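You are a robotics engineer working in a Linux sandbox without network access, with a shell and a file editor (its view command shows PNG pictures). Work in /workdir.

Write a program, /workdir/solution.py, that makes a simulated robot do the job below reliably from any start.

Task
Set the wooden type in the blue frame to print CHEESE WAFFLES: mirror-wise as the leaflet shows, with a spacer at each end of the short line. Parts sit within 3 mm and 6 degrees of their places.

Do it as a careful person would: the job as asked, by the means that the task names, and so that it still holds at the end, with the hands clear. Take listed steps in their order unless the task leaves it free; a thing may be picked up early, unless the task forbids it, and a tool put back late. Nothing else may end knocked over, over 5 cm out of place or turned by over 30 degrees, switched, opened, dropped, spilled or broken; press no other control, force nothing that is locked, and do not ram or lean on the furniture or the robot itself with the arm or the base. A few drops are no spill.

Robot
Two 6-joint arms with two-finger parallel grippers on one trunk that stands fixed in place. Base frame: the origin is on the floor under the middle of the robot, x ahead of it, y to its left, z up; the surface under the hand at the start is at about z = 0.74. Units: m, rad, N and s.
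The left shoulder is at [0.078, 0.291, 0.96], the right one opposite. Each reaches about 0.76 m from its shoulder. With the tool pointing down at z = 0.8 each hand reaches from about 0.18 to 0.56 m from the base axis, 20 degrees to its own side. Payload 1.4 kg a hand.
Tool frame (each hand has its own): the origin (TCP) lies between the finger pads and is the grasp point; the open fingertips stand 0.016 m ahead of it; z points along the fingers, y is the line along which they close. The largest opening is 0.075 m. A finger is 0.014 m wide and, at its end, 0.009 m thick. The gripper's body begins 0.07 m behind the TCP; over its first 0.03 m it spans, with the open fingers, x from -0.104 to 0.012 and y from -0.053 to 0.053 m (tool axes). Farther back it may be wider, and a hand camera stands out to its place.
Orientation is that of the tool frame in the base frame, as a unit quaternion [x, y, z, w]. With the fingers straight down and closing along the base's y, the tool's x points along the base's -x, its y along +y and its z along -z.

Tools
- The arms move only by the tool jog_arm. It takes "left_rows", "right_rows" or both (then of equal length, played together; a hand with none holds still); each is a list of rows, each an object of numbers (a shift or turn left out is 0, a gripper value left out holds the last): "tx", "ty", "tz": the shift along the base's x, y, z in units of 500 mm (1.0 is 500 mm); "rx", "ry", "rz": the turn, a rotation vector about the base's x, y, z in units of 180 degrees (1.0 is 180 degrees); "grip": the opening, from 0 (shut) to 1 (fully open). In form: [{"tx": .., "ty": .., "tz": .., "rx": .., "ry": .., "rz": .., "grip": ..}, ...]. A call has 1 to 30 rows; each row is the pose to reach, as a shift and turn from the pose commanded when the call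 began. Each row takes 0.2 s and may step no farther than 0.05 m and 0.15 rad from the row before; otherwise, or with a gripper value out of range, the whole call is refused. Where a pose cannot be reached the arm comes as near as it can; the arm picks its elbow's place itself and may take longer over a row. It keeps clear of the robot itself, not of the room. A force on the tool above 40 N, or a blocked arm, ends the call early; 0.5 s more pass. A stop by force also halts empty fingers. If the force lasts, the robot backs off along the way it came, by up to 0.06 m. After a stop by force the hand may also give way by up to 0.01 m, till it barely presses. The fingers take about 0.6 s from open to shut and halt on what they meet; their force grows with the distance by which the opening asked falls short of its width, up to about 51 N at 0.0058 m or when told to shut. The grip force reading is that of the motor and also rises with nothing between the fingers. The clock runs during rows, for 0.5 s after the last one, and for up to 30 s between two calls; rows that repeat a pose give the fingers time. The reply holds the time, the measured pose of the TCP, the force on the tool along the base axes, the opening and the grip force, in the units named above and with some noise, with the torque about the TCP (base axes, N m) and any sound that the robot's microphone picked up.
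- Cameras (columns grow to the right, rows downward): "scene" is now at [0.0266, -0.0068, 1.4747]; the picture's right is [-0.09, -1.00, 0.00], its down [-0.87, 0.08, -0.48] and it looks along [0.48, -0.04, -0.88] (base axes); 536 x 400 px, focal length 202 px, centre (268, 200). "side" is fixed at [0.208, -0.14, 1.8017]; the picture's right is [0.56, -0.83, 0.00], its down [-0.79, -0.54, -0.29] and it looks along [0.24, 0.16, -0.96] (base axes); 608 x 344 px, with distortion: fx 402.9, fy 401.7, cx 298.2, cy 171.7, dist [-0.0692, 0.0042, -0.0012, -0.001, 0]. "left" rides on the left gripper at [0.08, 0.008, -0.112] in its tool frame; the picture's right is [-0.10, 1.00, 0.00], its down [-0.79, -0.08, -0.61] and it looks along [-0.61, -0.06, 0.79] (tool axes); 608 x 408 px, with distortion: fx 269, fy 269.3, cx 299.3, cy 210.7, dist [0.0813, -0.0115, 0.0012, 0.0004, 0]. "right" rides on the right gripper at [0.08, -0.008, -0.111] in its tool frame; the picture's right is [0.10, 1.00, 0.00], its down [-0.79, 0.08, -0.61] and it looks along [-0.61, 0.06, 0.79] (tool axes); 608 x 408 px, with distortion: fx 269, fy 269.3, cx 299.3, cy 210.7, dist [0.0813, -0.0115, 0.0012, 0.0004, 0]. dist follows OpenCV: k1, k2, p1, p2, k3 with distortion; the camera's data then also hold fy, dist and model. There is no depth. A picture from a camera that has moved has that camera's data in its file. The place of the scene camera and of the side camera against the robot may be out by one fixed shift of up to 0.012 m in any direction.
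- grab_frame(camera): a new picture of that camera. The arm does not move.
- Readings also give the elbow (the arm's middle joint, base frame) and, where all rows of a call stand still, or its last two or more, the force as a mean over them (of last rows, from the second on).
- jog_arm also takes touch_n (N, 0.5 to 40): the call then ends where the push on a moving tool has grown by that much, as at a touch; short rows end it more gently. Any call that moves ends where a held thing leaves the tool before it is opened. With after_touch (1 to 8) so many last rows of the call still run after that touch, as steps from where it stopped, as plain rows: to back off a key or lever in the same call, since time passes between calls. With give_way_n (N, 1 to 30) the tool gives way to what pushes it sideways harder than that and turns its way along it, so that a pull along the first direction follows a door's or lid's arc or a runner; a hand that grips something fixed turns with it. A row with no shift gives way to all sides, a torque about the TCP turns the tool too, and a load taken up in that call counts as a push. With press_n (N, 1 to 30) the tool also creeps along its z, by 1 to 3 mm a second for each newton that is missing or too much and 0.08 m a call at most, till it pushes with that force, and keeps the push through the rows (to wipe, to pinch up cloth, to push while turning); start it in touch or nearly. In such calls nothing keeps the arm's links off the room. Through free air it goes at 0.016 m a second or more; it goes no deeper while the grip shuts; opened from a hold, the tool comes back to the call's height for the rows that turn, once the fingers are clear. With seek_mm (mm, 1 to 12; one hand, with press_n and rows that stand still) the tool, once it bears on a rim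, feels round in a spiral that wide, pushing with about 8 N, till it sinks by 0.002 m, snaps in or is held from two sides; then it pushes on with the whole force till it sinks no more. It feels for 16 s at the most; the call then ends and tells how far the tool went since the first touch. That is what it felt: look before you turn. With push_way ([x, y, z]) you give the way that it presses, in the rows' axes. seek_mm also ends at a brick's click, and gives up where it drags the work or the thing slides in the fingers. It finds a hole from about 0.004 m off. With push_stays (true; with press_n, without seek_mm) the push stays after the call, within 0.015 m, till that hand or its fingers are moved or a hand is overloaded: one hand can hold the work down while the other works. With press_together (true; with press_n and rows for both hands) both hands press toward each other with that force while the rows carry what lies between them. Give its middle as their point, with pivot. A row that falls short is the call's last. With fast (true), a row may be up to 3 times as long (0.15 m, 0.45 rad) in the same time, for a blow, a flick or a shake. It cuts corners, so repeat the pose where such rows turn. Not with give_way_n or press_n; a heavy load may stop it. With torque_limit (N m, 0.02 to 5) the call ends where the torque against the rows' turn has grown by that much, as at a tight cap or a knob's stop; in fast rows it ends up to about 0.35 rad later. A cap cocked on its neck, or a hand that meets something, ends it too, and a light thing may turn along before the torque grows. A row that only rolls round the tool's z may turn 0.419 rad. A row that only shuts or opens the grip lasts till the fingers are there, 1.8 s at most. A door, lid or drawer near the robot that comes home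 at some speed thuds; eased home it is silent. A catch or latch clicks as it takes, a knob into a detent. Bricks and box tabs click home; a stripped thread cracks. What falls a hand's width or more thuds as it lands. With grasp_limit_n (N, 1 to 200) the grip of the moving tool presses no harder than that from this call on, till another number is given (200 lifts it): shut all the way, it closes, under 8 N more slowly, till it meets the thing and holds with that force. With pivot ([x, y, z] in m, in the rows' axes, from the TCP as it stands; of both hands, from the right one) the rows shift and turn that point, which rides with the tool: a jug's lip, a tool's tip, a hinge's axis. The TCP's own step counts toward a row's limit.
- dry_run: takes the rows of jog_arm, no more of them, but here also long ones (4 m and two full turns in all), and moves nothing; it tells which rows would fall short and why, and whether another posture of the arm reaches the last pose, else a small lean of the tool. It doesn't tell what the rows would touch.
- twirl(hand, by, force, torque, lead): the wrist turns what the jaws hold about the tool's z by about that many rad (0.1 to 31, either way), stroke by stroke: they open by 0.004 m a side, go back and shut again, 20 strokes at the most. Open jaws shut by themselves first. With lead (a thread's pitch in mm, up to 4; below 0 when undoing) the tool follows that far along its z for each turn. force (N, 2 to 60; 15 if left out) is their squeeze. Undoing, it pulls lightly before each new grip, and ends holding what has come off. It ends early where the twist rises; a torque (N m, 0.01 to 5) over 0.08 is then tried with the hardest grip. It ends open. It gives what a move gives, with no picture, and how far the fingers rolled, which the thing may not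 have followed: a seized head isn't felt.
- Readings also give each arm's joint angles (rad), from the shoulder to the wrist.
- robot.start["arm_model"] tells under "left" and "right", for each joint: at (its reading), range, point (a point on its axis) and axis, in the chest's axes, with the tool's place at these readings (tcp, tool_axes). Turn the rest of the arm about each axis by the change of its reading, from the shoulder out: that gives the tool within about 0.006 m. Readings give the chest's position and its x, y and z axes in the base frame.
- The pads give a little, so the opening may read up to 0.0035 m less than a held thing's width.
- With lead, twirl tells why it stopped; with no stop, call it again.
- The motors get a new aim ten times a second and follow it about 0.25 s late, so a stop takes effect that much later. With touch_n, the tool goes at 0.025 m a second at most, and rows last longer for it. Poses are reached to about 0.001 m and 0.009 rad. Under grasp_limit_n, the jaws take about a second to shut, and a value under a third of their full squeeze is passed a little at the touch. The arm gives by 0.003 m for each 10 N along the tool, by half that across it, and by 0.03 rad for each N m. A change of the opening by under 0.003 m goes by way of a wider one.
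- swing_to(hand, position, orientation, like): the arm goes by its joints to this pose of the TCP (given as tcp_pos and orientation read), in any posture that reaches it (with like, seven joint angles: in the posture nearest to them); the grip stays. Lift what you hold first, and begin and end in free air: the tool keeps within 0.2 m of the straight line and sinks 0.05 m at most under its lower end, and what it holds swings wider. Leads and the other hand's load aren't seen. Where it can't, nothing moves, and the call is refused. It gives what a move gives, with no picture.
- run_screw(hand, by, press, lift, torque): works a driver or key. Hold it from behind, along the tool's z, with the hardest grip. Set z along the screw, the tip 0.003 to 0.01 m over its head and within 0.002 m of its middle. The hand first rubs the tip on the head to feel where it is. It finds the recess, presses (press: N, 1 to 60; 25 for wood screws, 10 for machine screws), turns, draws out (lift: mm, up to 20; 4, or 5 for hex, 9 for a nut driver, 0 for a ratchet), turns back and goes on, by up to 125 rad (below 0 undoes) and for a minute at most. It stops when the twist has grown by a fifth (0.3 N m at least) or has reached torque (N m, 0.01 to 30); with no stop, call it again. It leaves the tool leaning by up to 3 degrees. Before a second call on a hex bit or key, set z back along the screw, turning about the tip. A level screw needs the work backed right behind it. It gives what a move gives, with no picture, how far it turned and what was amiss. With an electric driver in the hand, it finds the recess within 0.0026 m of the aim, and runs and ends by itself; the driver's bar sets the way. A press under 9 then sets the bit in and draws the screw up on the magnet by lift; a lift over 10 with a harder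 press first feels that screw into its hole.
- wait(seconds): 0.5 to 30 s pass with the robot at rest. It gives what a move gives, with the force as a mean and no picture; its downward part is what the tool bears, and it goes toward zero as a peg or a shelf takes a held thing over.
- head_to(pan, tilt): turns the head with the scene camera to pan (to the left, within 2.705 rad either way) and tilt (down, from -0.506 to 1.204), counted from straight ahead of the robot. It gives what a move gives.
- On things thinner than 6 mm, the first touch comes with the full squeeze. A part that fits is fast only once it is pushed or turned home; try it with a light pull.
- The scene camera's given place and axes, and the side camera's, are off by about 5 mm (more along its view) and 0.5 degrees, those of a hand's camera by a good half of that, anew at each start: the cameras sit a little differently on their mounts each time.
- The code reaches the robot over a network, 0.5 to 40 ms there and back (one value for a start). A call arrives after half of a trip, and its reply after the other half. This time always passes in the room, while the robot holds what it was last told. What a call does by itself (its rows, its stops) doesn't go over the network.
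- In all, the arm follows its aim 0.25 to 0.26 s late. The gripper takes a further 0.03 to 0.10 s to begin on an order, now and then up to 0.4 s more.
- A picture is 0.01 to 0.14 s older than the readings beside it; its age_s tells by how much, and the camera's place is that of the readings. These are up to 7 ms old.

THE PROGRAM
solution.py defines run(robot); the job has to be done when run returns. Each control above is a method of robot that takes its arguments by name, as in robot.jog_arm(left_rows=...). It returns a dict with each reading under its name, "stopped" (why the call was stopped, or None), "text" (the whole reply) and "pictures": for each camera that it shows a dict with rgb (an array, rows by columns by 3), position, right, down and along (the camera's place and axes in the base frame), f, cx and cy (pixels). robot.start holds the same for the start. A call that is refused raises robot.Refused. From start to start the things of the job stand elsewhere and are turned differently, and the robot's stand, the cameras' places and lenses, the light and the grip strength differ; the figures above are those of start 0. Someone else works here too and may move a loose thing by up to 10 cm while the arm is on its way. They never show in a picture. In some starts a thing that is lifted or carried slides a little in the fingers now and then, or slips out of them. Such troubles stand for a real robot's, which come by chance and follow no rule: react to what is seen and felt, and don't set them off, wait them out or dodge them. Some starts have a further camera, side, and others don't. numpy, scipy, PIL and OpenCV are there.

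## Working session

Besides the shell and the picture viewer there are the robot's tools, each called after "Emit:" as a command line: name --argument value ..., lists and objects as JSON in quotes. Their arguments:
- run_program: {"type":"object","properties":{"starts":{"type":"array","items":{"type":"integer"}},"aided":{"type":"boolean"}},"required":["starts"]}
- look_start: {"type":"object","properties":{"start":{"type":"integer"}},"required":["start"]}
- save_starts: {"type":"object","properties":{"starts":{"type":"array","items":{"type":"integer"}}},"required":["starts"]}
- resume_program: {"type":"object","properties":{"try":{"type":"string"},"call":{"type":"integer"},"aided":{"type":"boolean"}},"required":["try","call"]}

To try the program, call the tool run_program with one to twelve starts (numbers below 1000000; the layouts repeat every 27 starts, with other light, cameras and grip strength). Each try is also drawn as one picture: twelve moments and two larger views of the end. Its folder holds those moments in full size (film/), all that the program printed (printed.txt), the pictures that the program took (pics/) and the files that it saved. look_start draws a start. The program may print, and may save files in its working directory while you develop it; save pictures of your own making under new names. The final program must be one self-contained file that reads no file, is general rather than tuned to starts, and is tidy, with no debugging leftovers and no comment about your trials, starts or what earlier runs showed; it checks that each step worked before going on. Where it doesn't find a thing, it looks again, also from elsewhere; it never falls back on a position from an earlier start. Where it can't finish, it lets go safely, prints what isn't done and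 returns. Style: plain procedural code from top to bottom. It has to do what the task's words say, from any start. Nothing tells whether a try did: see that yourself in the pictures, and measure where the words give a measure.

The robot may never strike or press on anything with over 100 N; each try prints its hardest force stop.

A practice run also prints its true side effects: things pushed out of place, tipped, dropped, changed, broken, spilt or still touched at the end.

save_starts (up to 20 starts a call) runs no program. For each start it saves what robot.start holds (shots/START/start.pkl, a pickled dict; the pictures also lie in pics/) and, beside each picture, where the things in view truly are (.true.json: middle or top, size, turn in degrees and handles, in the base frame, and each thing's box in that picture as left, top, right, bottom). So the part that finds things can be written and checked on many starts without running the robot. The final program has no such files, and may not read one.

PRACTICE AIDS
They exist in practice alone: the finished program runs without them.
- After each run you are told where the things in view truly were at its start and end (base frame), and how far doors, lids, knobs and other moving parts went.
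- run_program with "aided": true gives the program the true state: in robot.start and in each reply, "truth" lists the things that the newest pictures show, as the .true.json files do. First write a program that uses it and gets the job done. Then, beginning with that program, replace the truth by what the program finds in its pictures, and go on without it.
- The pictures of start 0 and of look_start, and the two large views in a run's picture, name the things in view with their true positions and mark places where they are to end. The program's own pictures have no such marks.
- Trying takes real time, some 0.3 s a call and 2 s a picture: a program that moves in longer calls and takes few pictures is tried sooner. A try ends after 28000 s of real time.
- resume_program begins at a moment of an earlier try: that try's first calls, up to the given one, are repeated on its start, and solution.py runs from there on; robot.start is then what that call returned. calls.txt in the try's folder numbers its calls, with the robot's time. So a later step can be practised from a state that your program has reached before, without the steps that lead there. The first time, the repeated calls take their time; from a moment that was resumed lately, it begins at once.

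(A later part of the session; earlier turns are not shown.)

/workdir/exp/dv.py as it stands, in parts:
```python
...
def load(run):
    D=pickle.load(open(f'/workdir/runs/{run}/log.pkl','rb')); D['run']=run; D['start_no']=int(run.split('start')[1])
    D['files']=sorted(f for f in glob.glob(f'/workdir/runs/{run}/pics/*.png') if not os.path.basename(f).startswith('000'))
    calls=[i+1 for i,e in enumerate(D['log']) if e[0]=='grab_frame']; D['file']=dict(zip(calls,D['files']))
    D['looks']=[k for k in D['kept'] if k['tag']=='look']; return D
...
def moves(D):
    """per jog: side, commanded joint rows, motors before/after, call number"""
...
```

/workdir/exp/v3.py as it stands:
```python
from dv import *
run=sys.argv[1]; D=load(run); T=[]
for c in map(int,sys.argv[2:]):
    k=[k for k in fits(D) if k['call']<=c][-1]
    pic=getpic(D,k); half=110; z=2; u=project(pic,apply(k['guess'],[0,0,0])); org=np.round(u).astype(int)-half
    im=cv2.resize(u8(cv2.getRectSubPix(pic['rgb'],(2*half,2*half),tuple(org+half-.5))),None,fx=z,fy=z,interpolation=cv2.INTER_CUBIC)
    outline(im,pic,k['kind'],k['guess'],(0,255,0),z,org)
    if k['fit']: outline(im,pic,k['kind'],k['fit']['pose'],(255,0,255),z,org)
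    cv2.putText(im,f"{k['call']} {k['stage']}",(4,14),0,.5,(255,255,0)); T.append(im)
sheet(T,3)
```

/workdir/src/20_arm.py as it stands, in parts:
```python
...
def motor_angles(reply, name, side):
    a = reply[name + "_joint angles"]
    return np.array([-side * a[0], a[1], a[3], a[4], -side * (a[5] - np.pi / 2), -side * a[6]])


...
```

Emit:
run_program --starts '[216,218,220,222,224,226,228,232,235,238,240,242]'

```text
start 216: the program ran to its end; ended at 953 s after 510 calls; force stops 0; side effects: none; picture: runs/019_start216/film.png
truly, at the start (base frame, m): type frame middle [0.381, -0.034, 0.751], turned 95.0 degrees; letter c block middle [0.538, -0.233, 0.752], turned 70.0 degrees; letter h block middle [0.544, -0.376, 0.752], turned -35.0 degrees; letter e block middle [0.28, 0.204, 0.752], turned 179.0 degrees; letter e block middle [0.375, -0.265, 0.757], turned 109.0 degrees; letter s block middle [0.487, -0.134, 0.752], turned -71.0 degrees; letter e block middle [0.577, 0.172, 0.752], turned -176.0 degrees; letter w block middle [0.281, 0.0, 0.752], turned 74.0 degrees; letter a block middle [0.507, 0.03, 0.752], turned -62.0 degrees; letter f block middle [0.327, -0.249, 0.757], turned -84.0 degrees; letter f block middle [0.322, 0.31, 0.752], turned 3.0 degrees; letter l block middle [0.543, -0.168, 0.752], turned -62.0 degrees; letter e block middle [0.598, 0.232, 0.752], turned 172.0 degrees; letter s block middle [0.499, -0.026, 0.752], turned -162.0 degrees; metal spacer middle [0.288, -0.082, 0.75], turned -156.0 degrees; metal spacer middle [0.319, 0.147, 0.755], turned -3.0 degrees
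truly, at the end (base frame, m): type frame middle [0.381, -0.034, 0.751], turned 95.0 degrees; letter c block middle [0.413, -0.087, 0.764], turned -85.0 degrees; letter h block middle [0.411, -0.065, 0.764], turned 95.0 degrees; letter e block middle [0.35, 0.007, 0.764], turned -85.0 degrees; letter e block middle [0.409, -0.043, 0.764], turned -85.0 degrees; letter s block middle [0.405, 0.001, 0.764], turned 95.0 degrees; letter e block middle [0.407, -0.021, 0.764], turned -85.0 degrees; letter w block middle [0.36, -0.103, 0.764], turned -85.0 degrees; letter a block middle [0.358, -0.081, 0.764], turned -85.0 degrees; letter f block middle [0.356, -0.059, 0.764], turned -85.0 degrees; letter f block middle [0.354, -0.037, 0.764], turned -85.0 degrees; letter l block middle [0.352, -0.015, 0.764], turned -85.0 degrees; letter e block middle [0.403, 0.022, 0.764], turned -85.0 degrees; letter s block middle [0.348, 0.03, 0.764], turned -85.0 degrees; metal spacer middle [0.414, -0.104, 0.762], turned -85.0 degrees; metal spacer middle [0.401, 0.039, 0.762], turned -85.0 degrees
Both lines are set.

start 218: the program ran to its end; ended at 1273 s after 695 calls; force stops 0; side effects: none; picture: runs/019_start218/film.png
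truly, at the start (base frame, m): type frame middle [0.329, -0.045, 0.751], turned -92.0 degrees; letter c block middle [0.317, -0.439, 0.752], turned -30.0 degrees; letter h block middle [0.441, -0.046, 0.752], turned -69.0 degrees; letter e block middle [0.279, 0.361, 0.752], turned -118.0 degrees; letter e block middle [0.427, -0.313, 0.757], turned 128.0 degrees; letter s block middle [0.226, -0.19, 0.752], turned -37.0 degrees; letter e block middle [0.491, 0.228, 0.752], turned 173.0 degrees; letter w block middle [0.319, 0.169, 0.757], turned -35.0 degrees; letter a block middle [0.484, 0.056, 0.752], turned -154.0 degrees; letter f block middle [0.254, -0.459, 0.752], turned -21.0 degrees; letter f block middle [0.221, -0.039, 0.752], turned 123.0 degrees; letter l block middle [0.434, -0.135, 0.752], turned -127.0 degrees; letter e block middle [0.49, 0.142, 0.752], turned 29.0 degrees; letter s block middle [0.219, -0.257, 0.752], turned -43.0 degrees; metal spacer middle [0.244, -0.137, 0.75], turned 15.0 degrees; metal spacer middle [0.339, 0.332, 0.75], turned -89.0 degrees
truly, at the end (base frame, m): type frame middle [0.329, -0.045, 0.751], turned -92.0 degrees; letter c block middle [0.355, -0.102, 0.764], turned -92.0 degrees; letter h block middle [0.355, -0.08, 0.764], turned 88.0 degrees; letter e block middle [0.304, -0.001, 0.764], turned -92.0 degrees; letter e block middle [0.356, -0.058, 0.764], turned -91.0 degrees; letter s block middle [0.358, -0.014, 0.764], turned -91.0 degrees; letter e block middle [0.358, 0.008, 0.764], turned -91.0 degrees; letter w block middle [0.3, -0.111, 0.764], turned -92.0 degrees; letter a block middle [0.301, -0.089, 0.764], turned -92.0 degrees; letter f block middle [0.302, -0.067, 0.764], turned -92.0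 degrees; letter f block middle [0.302, -0.045, 0.764], turned -92.0 degrees; letter l block middle [0.303, -0.023, 0.764], turned -92.0 degrees; letter e block middle [0.357, -0.036, 0.764], turned -91.0 degrees; letter s block middle [0.304, 0.021, 0.764], turned -93.0 degrees; metal spacer middle [0.359, 0.025, 0.762], turned 90.0 degrees; metal spacer middle [0.354, -0.118, 0.762], turned 88.0 degrees
Both lines are set.

start 220: the program ran to its end; ended at 897 s after 482 calls; force stops 0; side effects: none; picture: runs/019_start220/film.png
truly, at the start (base frame, m): type frame middle [0.425, -0.01, 0.751], turned 12.0 degrees; letter c block middle [0.383, -0.353, 0.752], turned 87.0 degrees; letter h block middle [0.533, -0.121, 0.752], turned 90.0 degrees; letter e block middle [0.516, 0.358, 0.752], turned 19.0 degrees; letter e block middle [0.378, -0.203, 0.757], turned 98.0 degrees; letter s block middle [0.387, -0.256, 0.757], turned 42.0 degrees; letter e block middle [0.515, 0.102, 0.752], turned -60.0 degrees; letter w block middle [0.349, 0.214, 0.757], turned 165.0 degrees; letter a block middle [0.405, 0.225, 0.757], turned 86.0 degrees; letter f block middle [0.62, -0.31, 0.752], turned 164.0 degrees; letter f block middle [0.319, 0.379, 0.752], turned -179.0 degrees; letter l block middle [0.343, -0.426, 0.752], turned 142.0 degrees; letter e block middle [0.464, 0.099, 0.752], turned 53.0 degrees; letter s block middle [0.463, -0.23, 0.757], turned 22.0 degrees; metal spacer middle [0.283, -0.009, 0.75], turned -169.0 degrees; metal spacer middle [0.666, 0.327, 0.75], turned -95.0 degrees
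truly, at the end (base frame, m): type frame middle [0.425, -0.01, 0.751], turned 12.0 degrees; letter c block middle [0.376, -0.048, 0.764], turned -168.0 degrees; letter h block middle [0.397, -0.043, 0.764], turned -168.0 degrees; letter e block middle [0.461, 0.025, 0.764], turned -168.0 degrees; letter e block middle [0.419, -0.038, 0.764], turned -168.0 degrees; letter s block middle [0.483, 0.03, 0.764], turned 12.0 degrees; letter e block middle [0.483, -0.025, 0.764], turned -168.0 degrees; letter w block middle [0.354, 0.003, 0.764], turned -168.0 degrees; letter a block middle [0.375, 0.007, 0.764], turned -168.0 degrees; letter f block middle [0.418, 0.016, 0.764], turned -168.0 degrees; letter f block middle [0.397, 0.012, 0.764], turned -168.0 degrees; letter l block middle [0.44, 0.021, 0.764], turned -168.0 degrees; letter e block middle [0.44, -0.034, 0.764], turned -168.0 degrees; letter s block middle [0.462, -0.03, 0.764], turned 12.0 degrees; metal spacer middle [0.359, -0.051, 0.762], turned -168.0 degrees; metal spacer middle [0.499, -0.022, 0.762], turned -168.0 degrees
Both lines are set.

start 222: the program ran to its end; ended at 863 s after 475 calls; force stops 0; side effects: none; picture: runs/019_start222/film.png
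truly, at the start (base frame, m): type frame middle [0.373, 0.027, 0.751], turned -126.0 degrees; letter c block middle [0.386, -0.24, 0.757], turned -159.0 degrees; letter h block middle [0.549, -0.27, 0.752], turned 69.0 degrees; letter e block middle [0.267, 0.2, 0.752], turned -154.0 degrees; letter e block middle [0.455, -0.335, 0.752], turned -84.0 degrees; letter s block middle [0.401, -0.144, 0.757], turned -161.0 degrees; letter e block middle [0.268, 0.352, 0.752], turned -119.0 degrees; letter w block middle [0.538, 0.174, 0.752], turned -34.0 degrees; letter a block middle [0.524, -0.01, 0.752], turned 109.0 degrees; letter f block middle [0.439, -0.203, 0.757], turned -22.0 degrees; letter f block middle [0.522, 0.092, 0.752], turned -109.0 degrees; letter l block middle [0.534, -0.116, 0.752], turned 116.0 degrees; letter e block middle [0.321, 0.439, 0.752], turned -36.0 degrees; letter s block middle [0.539, -0.062, 0.752], turned -121.0 degrees; metal spacer middle [0.33, -0.19, 0.755], turned 100.0 degrees; metal spacer middle [0.566, 0.308, 0.75], turned 129.0 degrees
truly, at the end (base frame, m): type frame middle [0.373, 0.027, 0.751], turned -126.0 degrees; letter c block middle [0.362, -0.034, 0.764], turned -126.0 degrees; letter h block middle [0.375, -0.016, 0.764], turned 54.0 degrees; letter e block middle [0.426, 0.056, 0.764], turned -126.0 degrees; letter e block middle [0.401, 0.02, 0.764], turned -126.0 degrees; letter s block middle [0.413, 0.038, 0.764], turned -126.0 degrees; letter e block middle [0.376, 0.078, 0.764], turned -126.0 degrees; letter w block middle [0.312, -0.012, 0.764], turned -126.0 degrees; letter a block middle [0.325, 0.006, 0.764], turned -126.0 degrees; letter f block middle [0.35, 0.042, 0.764], turned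 -126.0 degrees; letter f block middle [0.338, 0.024, 0.764], turned -126.0 degrees; letter l block middle [0.363, 0.06, 0.764], turned -126.0 degrees; letter e block middle [0.388, 0.002, 0.764], turned -126.0 degrees; letter s block middle [0.389, 0.097, 0.764], turned -125.0 degrees; metal spacer middle [0.352, -0.047, 0.762], turned -126.0 degrees; metal spacer middle [0.436, 0.069, 0.762], turned 54.0 degrees
Both lines are set.

start 224: the program ran to its end; ended at 943 s after 516 calls; force stops 0; side effects: none; picture: runs/019_start224/film.png
truly, at the start (base frame, m): type frame middle [0.338, 0.05, 0.751], turned -90.0 degrees; letter c block middle [0.332, -0.343, 0.752], turned -171.0 degrees; letter h block middle [0.313, -0.17, 0.757], turned 121.0 degrees; letter e block middle [0.473, 0.33, 0.752], turned 56.0 degrees; letter e block middle [0.469, -0.014, 0.752], turned 102.0 degrees; letter s block middle [0.393, -0.356, 0.752], turned -157.0 degrees; letter e block middle [0.478, 0.418, 0.752], turned -174.0 degrees; letter w block middle [0.245, 0.161, 0.752], turned -132.0 degrees; letter a block middle [0.519, 0.219, 0.752], turned -144.0 degrees; letter f block middle [0.229, -0.071, 0.752], turned -171.0 degrees; letter f block middle [0.475, 0.079, 0.752], turned -61.0 degrees; letter l block middle [0.564, -0.228, 0.752], turned 114.0 degrees; letter e block middle [0.468, 0.139, 0.752], turned -26.0 degrees; letter s block middle [0.482, -0.081, 0.752], turned 96.0 degrees; metal spacer middle [0.313, -0.125, 0.755], turned -121.0 degrees; metal spacer middle [0.414, 0.336, 0.755], turned -22.0 degrees
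truly, at the end (base frame, m): type frame middle [0.338, 0.05, 0.751], turned -90.0 degrees; letter c block middle [0.365, -0.006, 0.764], turned -90.0 degrees; letter h block middle [0.365, 0.016, 0.764], turned -90.0 degrees; letter e block middle [0.365, 0.104, 0.764], turned -90.0 degrees; letter e block middle [0.365, 0.06, 0.764], turned -90.0 degrees; letter s block middle [0.365, 0.082, 0.764], turned -90.0 degrees; letter e block middle [0.311, 0.093, 0.764], turned -90.0 degrees; letter w block middle [0.311, -0.017, 0.764], turned -90.0 degrees; letter a block middle [0.311, 0.005, 0.764], turned -90.0 degrees; letter f block middle [0.311, 0.049, 0.764], turned -90.0 degrees; letter f block middle [0.311, 0.027, 0.764], turned -90.0 degrees; letter l block middle [0.311, 0.071, 0.764], turned -90.0 degrees; letter e block middle [0.365, 0.038, 0.764], turned -90.0 degrees; letter s block middle [0.311, 0.115, 0.764], turned -90.0 degrees; metal spacer middle [0.365, 0.121, 0.762], turned -90.0 degrees; metal spacer middle [0.365, -0.023, 0.762], turned -90.0 degrees
Both lines are set.

start 226: the program ran to its end; ended at 1086 s after 596 calls; force stops 0; side effects: none; picture: runs/019_start226/film.png
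truly, at the start (base frame, m): type frame middle [0.447, -0.088, 0.751], turned -97.0 degrees; letter c block middle [0.591, -0.493, 0.752], turned 120.0 degrees; letter h block middle [0.359, -0.466, 0.752], turned 157.0 degrees; letter e block middle [0.549, -0.181, 0.752], turned -177.0 degrees; letter e block middle [0.559, -0.027, 0.752], turned 170.0 degrees; letter s block middle [0.445, -0.372, 0.757], turned 143.0 degrees; letter e block middle [0.407, 0.274, 0.752], turned 160.0 degrees; letter w block middle [0.702, 0.024, 0.752], turned 118.0 degrees; letter a block middle [0.621, 0.098, 0.752], turned -68.0 degrees; letter f block middle [0.591, -0.25, 0.752], turned -30.0 degrees; letter f block middle [0.34, 0.011, 0.752], turned 149.0 degrees; letter l block middle [0.434, -0.285, 0.757], turned 134.0 degrees; letter e block middle [0.416, 0.147, 0.757], turned -163.0 degrees; letter s block middle [0.586, -0.1, 0.752], turned 114.0 degrees; metal spacer middle [0.331, -0.153, 0.75], turned 77.0 degrees; metal spacer middle [0.469, 0.133, 0.755], turned -5.0 degrees
truly, at the end (base frame, m): type frame middle [0.447, -0.088, 0.751], turned -97.0 degrees; letter c block middle [0.468, -0.147, 0.764], turned -97.0 degrees; letter h block middle [0.47, -0.125, 0.764], turned 84.0 degrees; letter e block middle [0.473, -0.104, 0.764], turned -96.0 degrees; letter e block middle [0.425, -0.043, 0.764], turned -97.0 degrees; letter s block middle [0.478, -0.06, 0.764], turned -96.0 degrees; letter e block middle [0.481, -0.038, 0.764], turned -96.0 degrees; letter w block middle [0.412, -0.152, 0.764], turned -97.0 degrees; letter a block middle [0.415, -0.13, 0.764], turned -97.0 degrees; letter f block middle [0.42, -0.086, 0.764], turned -97.0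 degrees; letter f block middle [0.418, -0.108, 0.764], turned -97.0 degrees; letter l block middle [0.423, -0.065, 0.764], turned -97.0 degrees; letter e block middle [0.475, -0.082, 0.764], turned -96.0 degrees; letter s block middle [0.428, -0.021, 0.764], turned 84.0 degrees; metal spacer middle [0.465, -0.164, 0.762], turned 83.0 degrees; metal spacer middle [0.482, -0.022, 0.762], turned -96.0 degrees
Both lines are set.

start 228: the program ran to its end; ended at 1072 s after 579 calls; force stops 0; side effects: none; picture: runs/019_start228/film.png
truly, at the start (base frame, m): type frame middle [0.505, 0.029, 0.751], turned -102.0 degrees; letter c block middle [0.666, -0.355, 0.752], turned -58.0 degrees; letter h block middle [0.503, -0.2, 0.757], turned -158.0 degrees; letter e block middle [0.369, 0.236, 0.752], turned -26.0 degrees; letter e block middle [0.618, -0.004, 0.752], turned 164.0 degrees; letter s block middle [0.533, -0.279, 0.757], turned 164.0 degrees; letter e block middle [0.438, 0.234, 0.757], turned -69.0 degrees; letter w block middle [0.383, -0.001, 0.752], turned 99.0 degrees; letter a block middle [0.647, 0.064, 0.752], turned -143.0 degrees; letter f block middle [0.634, -0.213, 0.752], turned -149.0 degrees; letter f block middle [0.382, 0.097, 0.752], turned 5.0 degrees; letter l block middle [0.501, -0.404, 0.752], turned -74.0 degrees; letter e block middle [0.618, -0.069, 0.752], turned 127.0 degrees; letter s block middle [0.526, -0.113, 0.752], turned 89.0 degrees; metal spacer middle [0.445, -0.213, 0.755], turned -127.0 degrees; metal spacer middle [0.562, 0.223, 0.755], turned 22.0 degrees
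truly, at the end (base frame, m): type frame middle [0.505, 0.029, 0.751], turned -102.0 degrees; letter c block middle [0.52, -0.031, 0.764], turned -102.0 degrees; letter h block middle [0.525, -0.009, 0.764], turned -102.0 degrees; letter e block middle [0.533, 0.034, 0.764], turned -102.0 degrees; letter e block middle [0.542, 0.077, 0.764], turned -102.0 degrees; letter s block middle [0.538, 0.055, 0.764], turned -102.0 degrees; letter e block middle [0.529, 0.012, 0.764], turned -102.0 degrees; letter w block middle [0.465, -0.031, 0.764], turned -102.0 degrees; letter a block middle [0.47, -0.009, 0.764], turned -102.0 degrees; letter f block middle [0.478, 0.034, 0.764], turned -102.0 degrees; letter f block middle [0.474, 0.012, 0.764], turned -102.0 degrees; letter l block middle [0.483, 0.055, 0.764], turned -102.0 degrees; letter e block middle [0.487, 0.077, 0.764], turned -102.0 degrees; letter s block middle [0.492, 0.099, 0.764], turned 78.0 degrees; metal spacer middle [0.517, -0.047, 0.762], turned -102.0 degrees; metal spacer middle [0.545, 0.094, 0.762], turned -101.0 degrees
Both lines are set.

start 232: the program ran to its end; ended at 1056 s after 606 calls; force stops 0; side effects: none; picture: runs/019_start232/film.png
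truly, at the start (base frame, m): type frame middle [0.322, -0.088, 0.751], turned 30.0 degrees; letter c block middle [0.288, -0.224, 0.752], turned 93.0 degrees; letter h block middle [0.367, -0.285, 0.757], turned -7.0 degrees; letter e block middle [0.311, 0.139, 0.757], turned -130.0 degrees; letter e block middle [0.223, -0.405, 0.752], turned -44.0 degrees; letter s block middle [0.492, -0.214, 0.752], turned 172.0 degrees; letter e block middle [0.331, 0.303, 0.752], turned -45.0 degrees; letter w block middle [0.533, 0.204, 0.752], turned -115.0 degrees; letter a block middle [0.464, -0.042, 0.752], turned 95.0 degrees; letter f block middle [0.413, -0.475, 0.752], turned 154.0 degrees; letter f block middle [0.509, 0.067, 0.752], turned 176.0 degrees; letter l block middle [0.298, -0.496, 0.752], turned -98.0 degrees; letter e block middle [0.486, -0.138, 0.752], turned 14.0 degrees; letter s block middle [0.321, -0.384, 0.757], turned 112.0 degrees; metal spacer middle [0.224, -0.309, 0.75], turned -73.0 degrees; metal spacer middle [0.508, 0.138, 0.75], turned 125.0 degrees
truly, at the end (base frame, m): type frame middle [0.322, -0.088, 0.751], turned 30.0 degrees; letter c block middle [0.287, -0.14, 0.764], turned -150.0 degrees; letter h block middle [0.306, -0.128, 0.764], turned 30.0 degrees; letter e block middle [0.344, -0.106, 0.764], turned -150.0 degrees; letter e block middle [0.345, -0.043, 0.764], turned -150.0 degrees; letter s block middle [0.364, -0.032, 0.764], turned -149.0 degrees; letter e block middle [0.325, -0.117, 0.764], turned -150.0 degrees; letter w block middle [0.251, -0.099, 0.764], turned -150.0 degrees; letter a block middle [0.269, -0.087, 0.764], turned -150.0 degrees; letter f block middle [0.288, -0.076, 0.764], turned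 -150.0 degrees; letter f block middle [0.307, -0.065, 0.764], turned -150.0 degrees; letter l block middle [0.326, -0.054, 0.764], turned -150.0 degrees; letter e block middle [0.382, -0.084, 0.764], turned -150.0 degrees; letter s block middle [0.363, -0.095, 0.764], turned -150.0 degrees; metal spacer middle [0.396, -0.075, 0.762], turned 30.0 degrees; metal spacer middle [0.273, -0.148, 0.762], turned -150.0 degrees
Both lines are set.

start 235: the program ran to its end; ended at 1124 s after 612 calls; force stops 0; side effects: none; picture: runs/019_start235/film.png
truly, at the start (base frame, m): type frame middle [0.436, -0.164, 0.751], turned -89.0 degrees; letter c block middle [0.348, -0.503, 0.752], turned -13.0 degrees; letter h block middle [0.316, -0.421, 0.752], turned 65.0 degrees; letter e block middle [0.322, 0.044, 0.752], turned -86.0 degrees; letter e block middle [0.589, -0.166, 0.752], turned 84.0 degrees; letter s block middle [0.625, -0.407, 0.752], turned 36.0 degrees; letter e block middle [0.622, -0.102, 0.752], turned 98.0 degrees; letter w block middle [0.399, 0.262, 0.752], turned -12.0 degrees; letter a block middle [0.326, -0.069, 0.752], turned -39.0 degrees; letter f block middle [0.537, -0.105, 0.752], turned 58.0 degrees; letter f block middle [0.341, 0.232, 0.752], turned -36.0 degrees; letter l block middle [0.437, -0.382, 0.757], turned 108.0 degrees; letter e block middle [0.564, 0.248, 0.752], turned 69.0 degrees; letter s block middle [0.495, -0.399, 0.757], turned 50.0 degrees; metal spacer middle [0.348, -0.217, 0.75], turned -44.0 degrees; metal spacer middle [0.608, 0.033, 0.75], turned -1.0 degrees
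truly, at the end (base frame, m): type frame middle [0.436, -0.164, 0.751], turned -89.0 degrees; letter c block middle [0.464, -0.22, 0.764], turned -89.0 degrees; letter h block middle [0.463, -0.198, 0.764], turned -90.0 degrees; letter e block middle [0.463, -0.153, 0.764], turned -90.0 degrees; letter e block middle [0.462, -0.109, 0.764], turned -90.0 degrees; letter s block middle [0.409, -0.099, 0.764], turned -89.0 degrees; letter e block middle [0.409, -0.121, 0.764], turned -89.0 degrees; letter w block middle [0.41, -0.231, 0.764], turned -89.0 degrees; letter a block middle [0.41, -0.209, 0.764], turned -89.0 degrees; letter f block middle [0.41, -0.187, 0.764], turned -89.0 degrees; letter f block middle [0.409, -0.165, 0.764], turned -89.0 degrees; letter l block middle [0.409, -0.143, 0.764], turned -89.0 degrees; letter e block middle [0.463, -0.175, 0.764], turned -90.0 degrees; letter s block middle [0.463, -0.131, 0.764], turned 90.0 degrees; metal spacer middle [0.464, -0.236, 0.762], turned -89.0 degrees; metal spacer middle [0.462, -0.093, 0.762], turned -90.0 degrees
Both lines are set.

start 238: the program ran to its end; ended at 1085 s after 590 calls; force stops 0; side effects: none; picture: runs/019_start238/film.png
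truly, at the start (base frame, m): type frame middle [0.503, -0.127, 0.751], turned -67.0 degrees; letter c block middle [0.485, -0.487, 0.752], turned -174.0 degrees; letter h block middle [0.658, -0.318, 0.752], turned -159.0 degrees; letter e block middle [0.37, -0.017, 0.752], turned -114.0 degrees; letter e block middle [0.424, -0.512, 0.752], turned -120.0 degrees; letter s block middle [0.537, -0.366, 0.757], turned -20.0 degrees; letter e block middle [0.534, 0.288, 0.752], turned -126.0 degrees; letter w block middle [0.655, -0.118, 0.752], turned -43.0 degrees; letter a block middle [0.627, -0.025, 0.752], turned 82.0 degrees; letter f block middle [0.371, -0.308, 0.752], turned -38.0 degrees; letter f block middle [0.499, 0.339, 0.752], turned 137.0 degrees; letter l block middle [0.63, -0.186, 0.752], turned 20.0 degrees; letter e block middle [0.364, 0.161, 0.752], turned 157.0 degrees; letter s block middle [0.45, -0.392, 0.757], turned 81.0 degrees; metal spacer middle [0.494, -0.312, 0.755], turned 61.0 degrees; metal spacer middle [0.666, 0.25, 0.75], turned 3.0 degrees
truly, at the end (base frame, m): type frame middle [0.503, -0.127, 0.751], turned -66.0 degrees; letter c block middle [0.55, -0.168, 0.764], turned -66.0 degrees; letter h block middle [0.542, -0.147, 0.764], turned -66.0 degrees; letter e block middle [0.533, -0.127, 0.764], turned -66.0 degrees; letter e block middle [0.524, -0.107, 0.764], turned -66.0 degrees; letter s block middle [0.452, -0.078, 0.764], turned -66.0 degrees; letter e block middle [0.461, -0.099, 0.764], turned -66.0 degrees; letter w block middle [0.505, -0.199, 0.764], turned -66.0 degrees; letter a block middle [0.496, -0.179, 0.764], turned -66.0 degrees; letter f block middle [0.479, -0.139, 0.764], turned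 -66.0 degrees; letter f block middle [0.488, -0.159, 0.764], turned -66.0 degrees; letter l block middle [0.47, -0.119, 0.764], turned -66.0 degrees; letter e block middle [0.507, -0.067, 0.764], turned -66.0 degrees; letter s block middle [0.515, -0.087, 0.764], turned -66.0 degrees; metal spacer middle [0.557, -0.183, 0.762], turned 114.0 degrees; metal spacer middle [0.5, -0.052, 0.762], turned -66.0 degrees
Both lines are set.

start 240: the program ran to its end; ended at 1043 s after 566 calls; force stops 0; side effects: none; picture: runs/019_start240/film.png
truly, at the start (base frame, m): type frame middle [0.45, -0.136, 0.751], turned -151.0 degrees; letter c block middle [0.361, -0.518, 0.752], turned -170.0 degrees; letter h block middle [0.529, -0.383, 0.757], turned -167.0 degrees; letter e block middle [0.319, 0.007, 0.752], turned 23.0 degrees; letter e block middle [0.488, -0.451, 0.757], turned 160.0 degrees; letter s block middle [0.623, -0.372, 0.752], turned 130.0 degrees; letter e block middle [0.381, 0.261, 0.752], turned -32.0 degrees; letter w block middle [0.418, 0.04, 0.757], turned -7.0 degrees; letter a block middle [0.481, 0.229, 0.752], turned 101.0 degrees; letter f block middle [0.416, -0.504, 0.752], turned 109.0 degrees; letter f block middle [0.435, 0.247, 0.752], turned -2.0 degrees; letter l block middle [0.463, -0.366, 0.757], turned 120.0 degrees; letter e block middle [0.614, 0.238, 0.752], turned -79.0 degrees; letter s block middle [0.408, -0.388, 0.757], turned -96.0 degrees; metal spacer middle [0.442, -0.44, 0.755], turned -28.0 degrees; metal spacer middle [0.505, 0.065, 0.755], turned 97.0 degrees
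truly, at the end (base frame, m): type frame middle [0.45, -0.136, 0.751], turned -151.0 degrees; letter c block middle [0.414, -0.188, 0.764], turned -151.0 degrees; letter h block middle [0.433, -0.177, 0.764], turned -151.0 degrees; letter e block middle [0.472, -0.155, 0.764], turned -151.0 degrees; letter e block middle [0.452, -0.166, 0.764], turned -151.0 degrees; letter s block middle [0.493, -0.081, 0.764], turned -151.0 degrees; letter e block middle [0.51, -0.134, 0.764], turned -151.0 degrees; letter w block middle [0.378, -0.146, 0.764], turned -151.0 degrees; letter a block middle [0.397, -0.135, 0.764], turned -151.0 degrees; letter f block middle [0.436, -0.114, 0.764], turned -151.0 degrees; letter f block middle [0.417, -0.124, 0.764], turned -151.0 degrees; letter l block middle [0.455, -0.103, 0.764], turned -151.0 degrees; letter e block middle [0.474, -0.092, 0.764], turned -151.0 degrees; letter s block middle [0.491, -0.144, 0.764], turned 29.0 degrees; metal spacer middle [0.4, -0.195, 0.762], turned 29.0 degrees; metal spacer middle [0.524, -0.126, 0.762], turned 29.0 degrees
Both lines are set.

start 242: the program ran to its end; ended at 1016 s after 552 calls; force stops 0; side effects: none; picture: runs/019_start242/film.png
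truly, at the start (base frame, m): type frame middle [0.393, -0.01, 0.751], turned -90.0 degrees; letter c block middle [0.291, -0.053, 0.752], turned -59.0 degrees; letter h block middle [0.55, -0.254, 0.752], turned -40.0 degrees; letter e block middle [0.558, -0.084, 0.752], turned -17.0 degrees; letter e block middle [0.428, -0.301, 0.757], turned -145.0 degrees; letter s block middle [0.342, -0.409, 0.752], turned 49.0 degrees; letter e block middle [0.4, 0.229, 0.757], turned -73.0 degrees; letter w block middle [0.384, 0.363, 0.752], turned 58.0 degrees; letter a block middle [0.557, 0.168, 0.752], turned -162.0 degrees; letter f block middle [0.642, -0.315, 0.752], turned -132.0 degrees; letter f block middle [0.497, 0.027, 0.752], turned -162.0 degrees; letter l block middle [0.439, -0.222, 0.757], turned 179.0 degrees; letter e block middle [0.594, 0.218, 0.752], turned 172.0 degrees; letter s block middle [0.504, -0.099, 0.752], turned -136.0 degrees; metal spacer middle [0.326, -0.197, 0.755], turned -81.0 degrees; metal spacer middle [0.658, 0.194, 0.75], turned -82.0 degrees
truly, at the end (base frame, m): type frame middle [0.393, -0.01, 0.751], turned -90.0 degrees; letter c block middle [0.42, -0.066, 0.764], turned -89.0 degrees; letter h block middle [0.42, -0.044, 0.764], turned 91.0 degrees; letter e block middle [0.42, 0.044, 0.764], turned -89.0 degrees; letter e block middle [0.42, -0.022, 0.764], turned -89.0 degrees; letter s block middle [0.365, 0.055, 0.764], turned -90.0 degrees; letter e block middle [0.42, 0.0, 0.764], turned -89.0 degrees; letter w block middle [0.366, -0.077, 0.764], turned -90.0 degrees; letter a block middle [0.366, -0.055, 0.764], turned -90.0 degrees; letter f block middle [0.366, -0.011, 0.764], turned -90.0 degrees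; letter f block middle [0.366, -0.033, 0.764], turned -90.0 degrees; letter l block middle [0.365, 0.011, 0.764], turned -90.0 degrees; letter e block middle [0.366, 0.033, 0.764], turned -90.0 degrees; letter s block middle [0.419, 0.022, 0.764], turned -89.0 degrees; metal spacer middle [0.421, -0.083, 0.762], turned 90.0 degrees; metal spacer middle [0.419, 0.061, 0.762], turned 91.0 degrees
Both lines are set.
```

```bash
cd /workdir; ls runs/019_start216 runs/019_start216/film | tr '\n' ' '; echo; cat runs/019_start216/printed.txt | cut -c1-200; for r in runs/019_*; do echo "$r: $(grep -E 'BADGRIP|NOT IN|TROUBLE|DROPPED|TAKE OUT|tamped|not seen|blocked|STOPPED|REFUSED|frame None' $r/notes.txt | sed -E 's/^\[([0-9]+) [0-9]+s\] +/\1:/; s/\[.*//' | tr '\n' ';' | cut -c1-420)"; done; grep -h cpu runs/019_*/notes.txt | tr '\n' ' '
```

```text
runs/019_start216: calls.txt film film.png log.pkl notes.txt pics printed.txt solution.py  runs/019_start216/film: 00_0s.png 01_38s.png 02_71s.png 03_115s.png 04_167s.png 05_239s.png 06_299s.png 07_422s.png 08_580s.png 09_760s.png 10_846s.png 11_953s.png 
Both lines are set.
runs/019_start216: 505:tamped S ;
runs/019_start218: 102:BADGRIP;106:not seen C ;293:blocked ;298:blocked again ;298:BADGRIP;303:not seen _ ;358:blocked ;363:blocked again ;363:BADGRIP;370:blocked ;375:blocked again ;375:BADGRIP;399:blocked ;404:blocked again ;404:BADGRIP;411:blocked ;416:blocked again ;416:BADGRIP;524:blocked ;529:blocked again ;529:BADGRIP;535:blocked ;538:blocked again ;538:BADGRIP;545:blocked ;
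runs/019_start220: 436:frame None;
runs/019_start222: 166:not seen E ;430:frame None;446:TROUBLE;
runs/019_start224: 224:BADGRIP;
runs/019_start226: 291:NOT IN;
runs/019_start228: 522:frame None;
runs/019_start232: 113:not seen C ;115:not seen C ;272:blocked ;280:blocked again ;280:BADGRIP;285:not seen _ ;289:not seen _ ;295:blocked ;303:blocked again ;303:BADGRIP;315:blocked ;323:blocked again ;323:BADGRIP;330:blocked ;403:blocked ;
runs/019_start235: 236:not seen E ;
runs/019_start238: 361:BADGRIP;366:not seen A ;571:frame None;
runs/019_start240: 
runs/019_start242: 
[510 953s] cpu 79.1152 [695 1273s] cpu 126.3506 [482 897s] cpu 71.7911 [475 863s] cpu 76.6145 [516 943s] cpu 80.3122 [596 1086s] cpu 97.5992 [579 1072s] cpu 111.4102 [606 1056s] cpu 121.1229 [612 1124s] cpu 114.4009 [590 1085s] cpu 99.8235 [566 1043s] cpu 101.6892 [552 1016s] cpu 110.4101 
```

```bash
cd /workdir; awk -F'[][ ]' '($2>=284 && $2<=312)||($2>=348 && $2<=430)||($2>=515 && $2<=556)' runs/019_start218/notes.txt | grep -v -E "edge|in place|held|frame " | cut -c1-130 | grep -v settle; echo; awk -F'[][ ]' '($2>=262 && $2<=340)||($2>=395 && $2<=410)' runs/019_start232/notes.txt | grep -v -E "edge|in place|held|frame |settle" | cut -c1-130
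```

```text
[287 538s] PLAN _ left True 0.6347 [-24.   0.] 0.5829 [ 0.2577 -0.1318]
[289 541s]   pinpoint 0.83 [ -7.  -3.  -2. -40.]
[291 544s]   pinpoint 0.87 [ 1. -1. -2. -0.]
[293 548s]   blocked [ -0.7   0.3 -18.2  -0.5   3.4   1.4]
[298 556s]   blocked again [  0.7  -0.9 -13.7   0.3  -0.7   0.7]
[298 556s]   gripped 34.4 [  0.7  -0.9 -13.7   0.3  -0.7   0.7]
[298 556s] BADGRIP
[299 557s] PLAN _ left True 1.7702 [-24.   0.] 0.5829 [ 0.2512 -0.1344]
[301 562s]   pinpoint 0.77 [  8.   1.  -2. -40.]
[303 564s]   pinpoint 0.75 [-7. -2. -2. 40.]
[303 564s] not seen _ [ 0.2512 -0.1344  0.74  ]
[310 578s] map _0.95 S0.95 F0.93
[310 578s] PLAN _ right False 1.9845 [0. 0.] 0.1 [ 0.2585 -0.1311]
[312 584s]   pinpoint 0.83 [ 1. -0. -2. 40.]
[351 653s] PLAN W left True 0.098 [-8.  0.] 0.098 [0.3247 0.1776]
[354 660s]   pinpoint 0.92 [ 1. -2. -5. 57.]
[358 666s]   blocked [  4.9   0.1 -12.8  -2.7 -22.5   4.5]
[363 673s]   blocked again [  4.1  -0.1 -12.2  -1.9 -20.7   2.5]
[363 673s]   gripped 34.8 [  4.1  -0.1 -12.2  -1.9 -20.7   2.5]
[363 673s] BADGRIP
[364 675s] PLAN W left True 0.948 [-8.  0.] 0.098 [0.3251 0.176 ]
[366 676s]   pinpoint 0.92 [  0.   0.  -3. -18.]
[370 683s]   blocked [  3.4  -0.4 -13.1  -5.6 -22.8   1.6]
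[375 690s]   blocked again [  3.    0.7 -12.6   0.6 -21.4   2.2]
[375 690s]   gripped 34.8 [  3.    0.7 -12.6   0.6 -21.4   2.2]
[375 690s] BADGRIP
[376 692s] PLAN W right False 1.6066 [-23.   0.] 0.38 [0.3247 0.1766]
[379 701s]   pinpoint 0.91 [ 2.  1. -0. -3.]
[385 709s]   gripped 20.6 [ 1.8 -1.8 -0.9 -3.6  1.2 -3.5]
[389 716s]   put [ 0.  -1.2 -0.9 -4.8  0.4  0.8] [0.3477 0.1596 0.745 ]
[392 721s] PLAN W left True 0.098 [-8.  0.] 0.098 [0.3477 0.161 ]
[395 728s]   pinpoint 0.93 [-2.  1. -2. 11.]
[399 735s]   blocked [  4.7  -0.3 -10.3  -2.9 -20.8   2.1]
[404 742s]   blocked again [  2.9  -0.8 -11.5  -6.9 -13.2   1.3]
[404 742s]   gripped 35.5 [  2.9  -0.8 -11.5  -6.9 -13.2   1.3]
[404 742s] BADGRIP
[405 743s] PLAN W left True 1.344 [-24.   0.] 0.294 [0.3452 0.1621]
[407 747s]   pinpoint 0.92 [ 0. -0. -3.  1.]
[411 754s]   blocked [  4.5  -2.7 -11.5 -18.9 -17.    0.4]
[416 761s]   blocked again [  3.8  -0.7 -12.5  -8.3 -19.5   3.7]
[416 761s]   gripped 35.8 [  3.8  -0.7 -12.5  -8.3 -19.5   3.7]
[416 761s] BADGRIP
[417 762s] PLAN W right False 1.6794 [-23.   0.] 0.38 [0.3447 0.1622]
[420 771s]   pinpoint 0.9 [3. 0. 0. 2.]
[428 783s]   gripped 21.1 [ 0.1 -1.5 -0.2 -3.3  0.5 -1. ]
[516 944s] PLAN F left False 2.3258 [-39.   0.] 0.576 [ 0.2335 -0.0362]
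[519 952s]   pinpoint 0.93 [ -1.  -6.  -4. -10.]
[524 964s]   blocked [ -0.8  -7.2 -29.4  -7.1  -9.9 -15.5]
[529 970s]   blocked again [ -5.2  -6.4 -83.8  11.3   4.7 -21.6]
[529 970s]   gripped 45.4 [ -5.2  -6.4 -83.8  11.3   4.7 -21.6]
[529 970s] BADGRIP
[530 971s] PLAN F right False 2.6539 [17. -9.] 0.9644 [ 0.2323 -0.0413]
[533 980s]   pinpoint 0.95 [ 3.  8. -6. -2.]
[535 983s]   blocked [ 0.8 -1.7 -7.3 -2.   3.7 -1.1]
[538 987s]   blocked again [  0.4  -3.5  -7.3 -21.3  -2.7  -2.2]
[538 987s]   gripped 37.3 [  0.4  -3.5  -7.3 -21.3  -2.7  -2.2]
[538 987s] BADGRIP
[539 989s] PLAN F left False 2.9878 [17. -9.] 0.9644 [ 0.2355 -0.0329]
[542 998s]   pinpoint 0.93 [-4. -4. -3.  6.]
[545 1002s]   blocked [  2.1  -3.5  -8.  -14.9  -8.9   1.2]
[556 1015s]   gripped 27.4 [ 0.4 -0.9 -5.8 -5.  -2.2  1.3]

[265 469s] PLAN _ right False 3.911 [ 0. -9.] 0.56 [ 0.2288 -0.3107]
[267 475s]   pinpoint 0.88 [ -1.  -1.  -2. -40.]
[269 478s]   pinpoint 0.9 [ 1.  0. -2. 40.]
[272 484s]   blocked [  4.9  -0.8  -7.3  -2.9 -21.2   3.7]
[280 493s]   blocked again [  3.2  -0.3  -6.9  -2.2 -14.4  -0.7]
[280 493s]   gripped 36.4 [  3.2  -0.3  -6.9  -2.2 -14.4  -0.7]
[280 493s] BADGRIP
[281 495s] PLAN _ right False 4.6529 [17. -9.] 0.9644 [ 0.2277 -0.3121]
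[283 499s]   pinpoint 0.98 [-3.  1. -2. 40.]
[285 502s]   pinpoint 0.86 [ -5.  -2.  -2. -40.]
[285 502s] not seen _ [ 0.2277 -0.3121  0.74  ]
[285 502s] PLAN _ right False 5.5059 [17. -9.] 0.9644 [ 0.2247 -0.3102]
[287 507s]   pinpoint 0.97 [ 1. -1. -2. -0.]
[289 509s]   pinpoint 0.85 [-6. -2. -2. -0.]
[289 509s] not seen _ [ 0.2247 -0.3102  0.74  ]
[289 509s] PLAN _ right False 5.9829 [ 0. -9.] 0.56 [ 0.2258 -0.3102]
[291 515s]   pinpoint 0.88 [  0.  -3.  -2. -40.]
[293 518s]   pinpoint 0.9 [-1.  0. -2. 40.]
[295 522s]   blocked [ 3.6 -0.8 -7.3 -8.7 -7.6  4.8]
[303 532s]   blocked again [-0.1  0.3 -6.5 -2.5 -2.9  1.7]
[303 532s]   gripped 36.5 [-0.1  0.3 -6.5 -2.5 -2.9  1.7]
[303 532s] BADGRIP
[304 533s] PLAN _ right False 6.7045 [17. -9.] 0.9644 [ 0.2261 -0.3127]
[306 538s]   pinpoint 0.98 [-0.  1. -2. 40.]
[308 540s]   pinpoint 0.91 [ -0.  -0.  -2. -40.]
[315 550s]   blocked [  1.8  -1.1  -6.3  -9.6 -14.2  -0.9]
[323 559s]   blocked again [  0.3   0.1  -5.6 -14.8 -12.8   5.7]
[323 559s]   gripped 36.6 [  0.3   0.1  -5.6 -14.8 -12.8   5.7]
[323 559s] BADGRIP
[324 561s] PLAN _ right False 7.213 [ 0. -9.] 0.56 [ 0.2257 -0.3113]
[326 565s]   pinpoint 0.89 [  0.  -1.  -2. -40.]
[328 568s]   pinpoint 0.9 [-0.  0. -2. 40.]
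[330 572s]   blocked [  0.1   0.9  -7.  -10.2  -5.2  -4.4]
[397 680s] PLAN W right True 2.0268 [17.  0.] 0.3 [0.3401 0.1272]
[400 688s]   pinpoint 0.88 [ 2. -0.  1. 23.]
[403 693s]   blocked [ -2.9  -5.8  -7.3 -29.3  12.1   0.3]
```

```bash
cd /workdir/exp; cat > z18.py <<'E'
from dv import *
D=load(sys.argv[1]); M={m['call']:m for m in moves(D)}
for a in sys.argv[2:]:
    c0,c1=map(int,a.split(':'))
    for c in range(c0,c1+1):
        n,k,r=D['log'][c-1]
        if n!='jog_arm': print(c,n); continue
        s='left' if 'left_rows' in k else 'right'; sd=1 if s=='left' else -1; q=motor_angles(r,s,sd); m=M.get(c)
        print(c,s[0],len(k[s+'_rows']),'gap',r[s+'_finger_gap'],'tcp',r[s+'_tcp_pos'],'F',r[s+'_force'],'M',r[s+'_moment'],'q',q,'cmd-q',None if m is None else ((m['cmd'][-1]-q)*1e3).round())
E
python3 z18.py 019_start218 355:363 396:399 292:293 520:529 534:538 543:546; python3 v3.py 019_start218 354 395 407 289 519 533
```

```text
355 l 7 gap 0.0406 tcp [0.314, 0.1705, 0.7996] F [-0.3, -0.8, 3.1] M [-0.01, 0.06, -0.06] q [-0.49  0.34  2.18  0.49 -0.01  0.1 ] cmd-q [  11.   73.   44. -107.  -11.  -13.]
356 l 3 gap 0.0406 tcp [0.315, 0.1687, 0.8014] F [0.6, -0.6, 2.5] M [0.12, 0.02, 0.02] q [-0.49  0.34  2.18  0.49  0.01  0.1 ] cmd-q [  11.   73.   44. -105.   17.   -0.]
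357 l 3 gap 0.0406 tcp [0.3148, 0.1701, 0.8001] F [0.2, -1.0, 2.2] M [-0.01, 0.09, -0.01] q [-0.49  0.34  2.19  0.49 -0.    0.1 ] cmd-q [   9.   73.   40. -102.  -13.   -0.]
358 l 6 gap 0.0406 tcp [0.3137, 0.1687, 0.7837] F [-1.4, -0.6, 3.1] M [0.1, 0.07, 0.05] q [-0.49  0.38  2.2   0.43  0.02  0.1 ] cmd-q [   9.   78.   41. -108.   12.   -0.]
359 l 3 gap 0.0406 tcp [0.3152, 0.1664, 0.8166] F [0.1, 0.6, -2.3] M [-0.03, -0.08, 0.06] q [-0.49  0.29  2.17  0.54  0.01  0.1 ] cmd-q [  2.  35.  25. -75.   2.  -2.]
360 l 5 gap 0.0348 tcp [0.3151, 0.1705, 0.7992] F [-0.3, -0.8, 2.9] M [-0.07, 0.1, 0.03] q [-0.48  0.35  2.18  0.49 -0.    0.1 ] cmd-q [   7.   66.   47. -102.  -14.   -0.]
361 l 3 gap 0.0348 tcp [0.3135, 0.1682, 0.7983] F [0.6, -0.8, 3.2] M [0.11, 0.03, 0.05] q [-0.48  0.35  2.18  0.49  0.01  0.1 ] cmd-q [   7.   66.   44. -102.   16.   -0.]
362 l 3 gap 0.0348 tcp [0.3153, 0.1717, 0.7981] F [-0.2, -1.0, 2.9] M [-0.02, 0.1, 0.03] q [-0.48  0.35  2.19  0.49 -0.    0.1 ] cmd-q [   7.   66.   42. -102.  -14.   -0.]
363 l 6 gap 0.0348 tcp [0.3147, 0.1683, 0.783] F [-0.4, -1.3, 3.3] M [0.05, -0.01, 0.03] q [-0.48  0.39  2.2   0.42  0.02  0.1 ] cmd-q [   7.   76.   41. -104.   12.    2.]
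396 l 7 gap 0.0509 tcp [0.3372, 0.1547, 0.8018] F [-0.1, -1.0, 2.7] M [-0.05, 0.09, -0.09] q [-0.51  0.41  2.06  0.55  0.02  0.28] cmd-q [   8.   59.   54. -101.  -16.  -10.]
397 l 3 gap 0.0509 tcp [0.3362, 0.1534, 0.8015] F [0.6, -0.7, 2.7] M [0.09, -0.01, 0.08] q [-0.51  0.41  2.06  0.54  0.04  0.29] cmd-q [  8.  59.  48. -96.  13.   6.]
398 l 3 gap 0.0509 tcp [0.3368, 0.1551, 0.8006] F [1.4, -0.6, 1.5] M [-0.01, 0.1, -0.04] q [-0.51  0.41  2.07  0.54  0.02  0.28] cmd-q [  8.  59.  47. -93. -16. -12.]
399 l 6 gap 0.0509 tcp [0.3332, 0.1538, 0.7852] F [0.1, -1.2, 3.2] M [0.12, 0.04, 0.02] q [-0.51  0.45  2.09  0.48  0.04  0.28] cmd-q [  8.  69.  37. -94.  12.  -0.]
292 l 7 gap 0.0509 tcp [0.2415, -0.1379, 0.788] F [-4.4, 10.0, 0.8] M [0.02, -0.12, 0.02] q [-1.12  1.02  1.06  1.16  0.39  1.78] cmd-q [ -6.  27. -10.   2.  22.  12.]
293 l 5 gap 0.0509 tcp [0.242, -0.1383, 0.7878] F [-1.8, 4.0, 2.1] M [0.1, -0.09, 0.04] q [-1.12  1.02  1.06  1.16  0.4   1.78] cmd-q [ -0.  53.  41. -71.  22.  -1.]
520 l 21 gap 0.0454 tcp [0.2354, -0.0355, 0.8392] F [-0.3, -1.4, 2.4] M [0.14, -0.07, 0.03] q [-0.91  0.55  1.74  0.92  0.67  1.64] cmd-q [ -7.  70.  48. -90.  14.   8.]
521 l 8 gap 0.0454 tcp [0.2249, -0.041, 0.7969] F [1.2, 1.9, 2.4] M [-0.04, 0.09, -0.08] q [-0.94  0.62  1.8   0.75  0.67  1.6 ] cmd-q [-21.  82.  37. -94. -23. -15.]
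522 l 4 gap 0.0454 tcp [0.2252, -0.0397, 0.794] F [1.0, -0.1, 2.2] M [-0.04, 0.08, 0.0] q [-0.94  0.62  1.81  0.74  0.67  1.6 ] cmd-q [-21.  82.  27. -84. -23. -15.]
523 l 4 gap 0.0454 tcp [0.2236, -0.0381, 0.7942] F [0.5, 0.3, 2.1] M [-0.09, 0.09, -0.01] q [-0.94  0.62  1.81  0.75  0.67  1.6 ] cmd-q [-21.  82.  27. -91. -23. -15.]
524 l 7 gap 0.0454 tcp [0.2236, -0.0371, 0.7919] F [0.9, 0.1, 1.8] M [-0.03, 0.08, 0.0] q [-0.94  0.62  1.83  0.73  0.67  1.6 ] cmd-q [ -23.  123.   26. -129.  -23.  -13.]
525 l 3 gap 0.0454 tcp [0.2297, -0.0386, 0.8472] F [-1.1, 0.6, -1.5] M [-0.03, -0.1, -0.02] q [-0.93  0.51  1.77  0.88  0.67  1.61] cmd-q [ -10.   69.   52. -123.   -0.   -4.]
526 l 5 gap 0.0454 tcp [0.2294, -0.0382, 0.8473] F [-0.6, -0.8, -0.9] M [-0.02, -0.11, 0.01] q [-0.92  0.51  1.77  0.88  0.67  1.61] cmd-q [ -12.   69.   52. -125.   -0.   -4.]
527 swing_to
528 swing_to
529 l 1 gap 0.0454 tcp [0.2295, -0.0372, 0.847] F [-0.8, 0.4, -0.7] M [-0.02, -0.02, 0.01] q [-0.92  0.51  1.77  0.89  0.67  1.61] cmd-q [-0. -0.  0. -7.  0. -1.]
534 r 6 gap 0.0539 tcp [0.2253, -0.0423, 0.785] F [-3.0, -3.7, 2.6] M [-0.1, -0.01, 0.1] q [ 0.69  0.57  2.06  0.73 -0.33  1.63] cmd-q [ -1.  21. -17. -12. -18.   5.]
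535 r 5 gap 0.0538 tcp [0.2271, -0.0422, 0.776] F [-2.3, -0.9, 9.8] M [-0.35, -0.63, -0.22] q [ 0.68  0.6   2.06  0.7  -0.33  1.63] cmd-q [-16.  43.   6. -37.  -1. -20.]
536 r 3 gap 0.0539 tcp [0.2268, -0.0405, 0.7851] F [0.4, 0.5, -3.1] M [0.1, -0.07, 0.01] q [ 0.68  0.57  2.06  0.72 -0.33  1.63] cmd-q [ -3. -21. -15.  18.   1.  -2.]
537 r 3 gap 0.0376 tcp [0.2267, -0.0462, 0.7826] F [-4.9, -1.4, 2.9] M [-0.01, -0.07, -0.05] q [ 0.68  0.58  2.06  0.73 -0.33  1.63] cmd-q [-10.  23. -16.  12.  -1. -17.]
538 r 4 gap 0.0373 tcp [0.2279, -0.039, 0.7745] F [-3.6, -0.8, 9.1] M [-0.41, -0.67, -0.03] q [ 0.68  0.61  2.06  0.69 -0.35  1.62] cmd-q [ -6.  46.   5. -35.  19. -11.]
543 l 5 gap 0.0533 tcp [0.2158, -0.0382, 0.7858] F [0.7, 1.4, 3.0] M [0.07, 0.08, -0.07] q [-1.05  1.05  1.14  1.26  0.17 -0.08] cmd-q [ -9.  29.  24. -33.   1. -17.]
544 l 3 gap 0.0533 tcp [0.2164, -0.0376, 0.7847] F [1.3, -0.6, -2.4] M [-0.01, 0.02, -0.04] q [-1.06  1.04  1.14  1.25  0.17 -0.09] cmd-q [ -8. -32.   8. -32.  -1. -14.]
545 l 4 gap 0.0535 tcp [0.214, -0.0371, 0.7781] F [-1.8, 3.4, 8.8] M [-0.34, -0.67, 0.06] q [-1.06  1.06  1.15  1.24  0.17 -0.08] cmd-q [ -1.  47.  25. -59.  -3.   9.]
546 l 3 gap 0.0531 tcp [0.2174, -0.0373, 0.7886] F [0.3, -0.6, -4.0] M [-0.05, -0.06, 0.0] q [-1.05  1.04  1.15  1.25  0.17 -0.08] cmd-q [ -5. -24. -11.   4.  -1.  -2.]
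```

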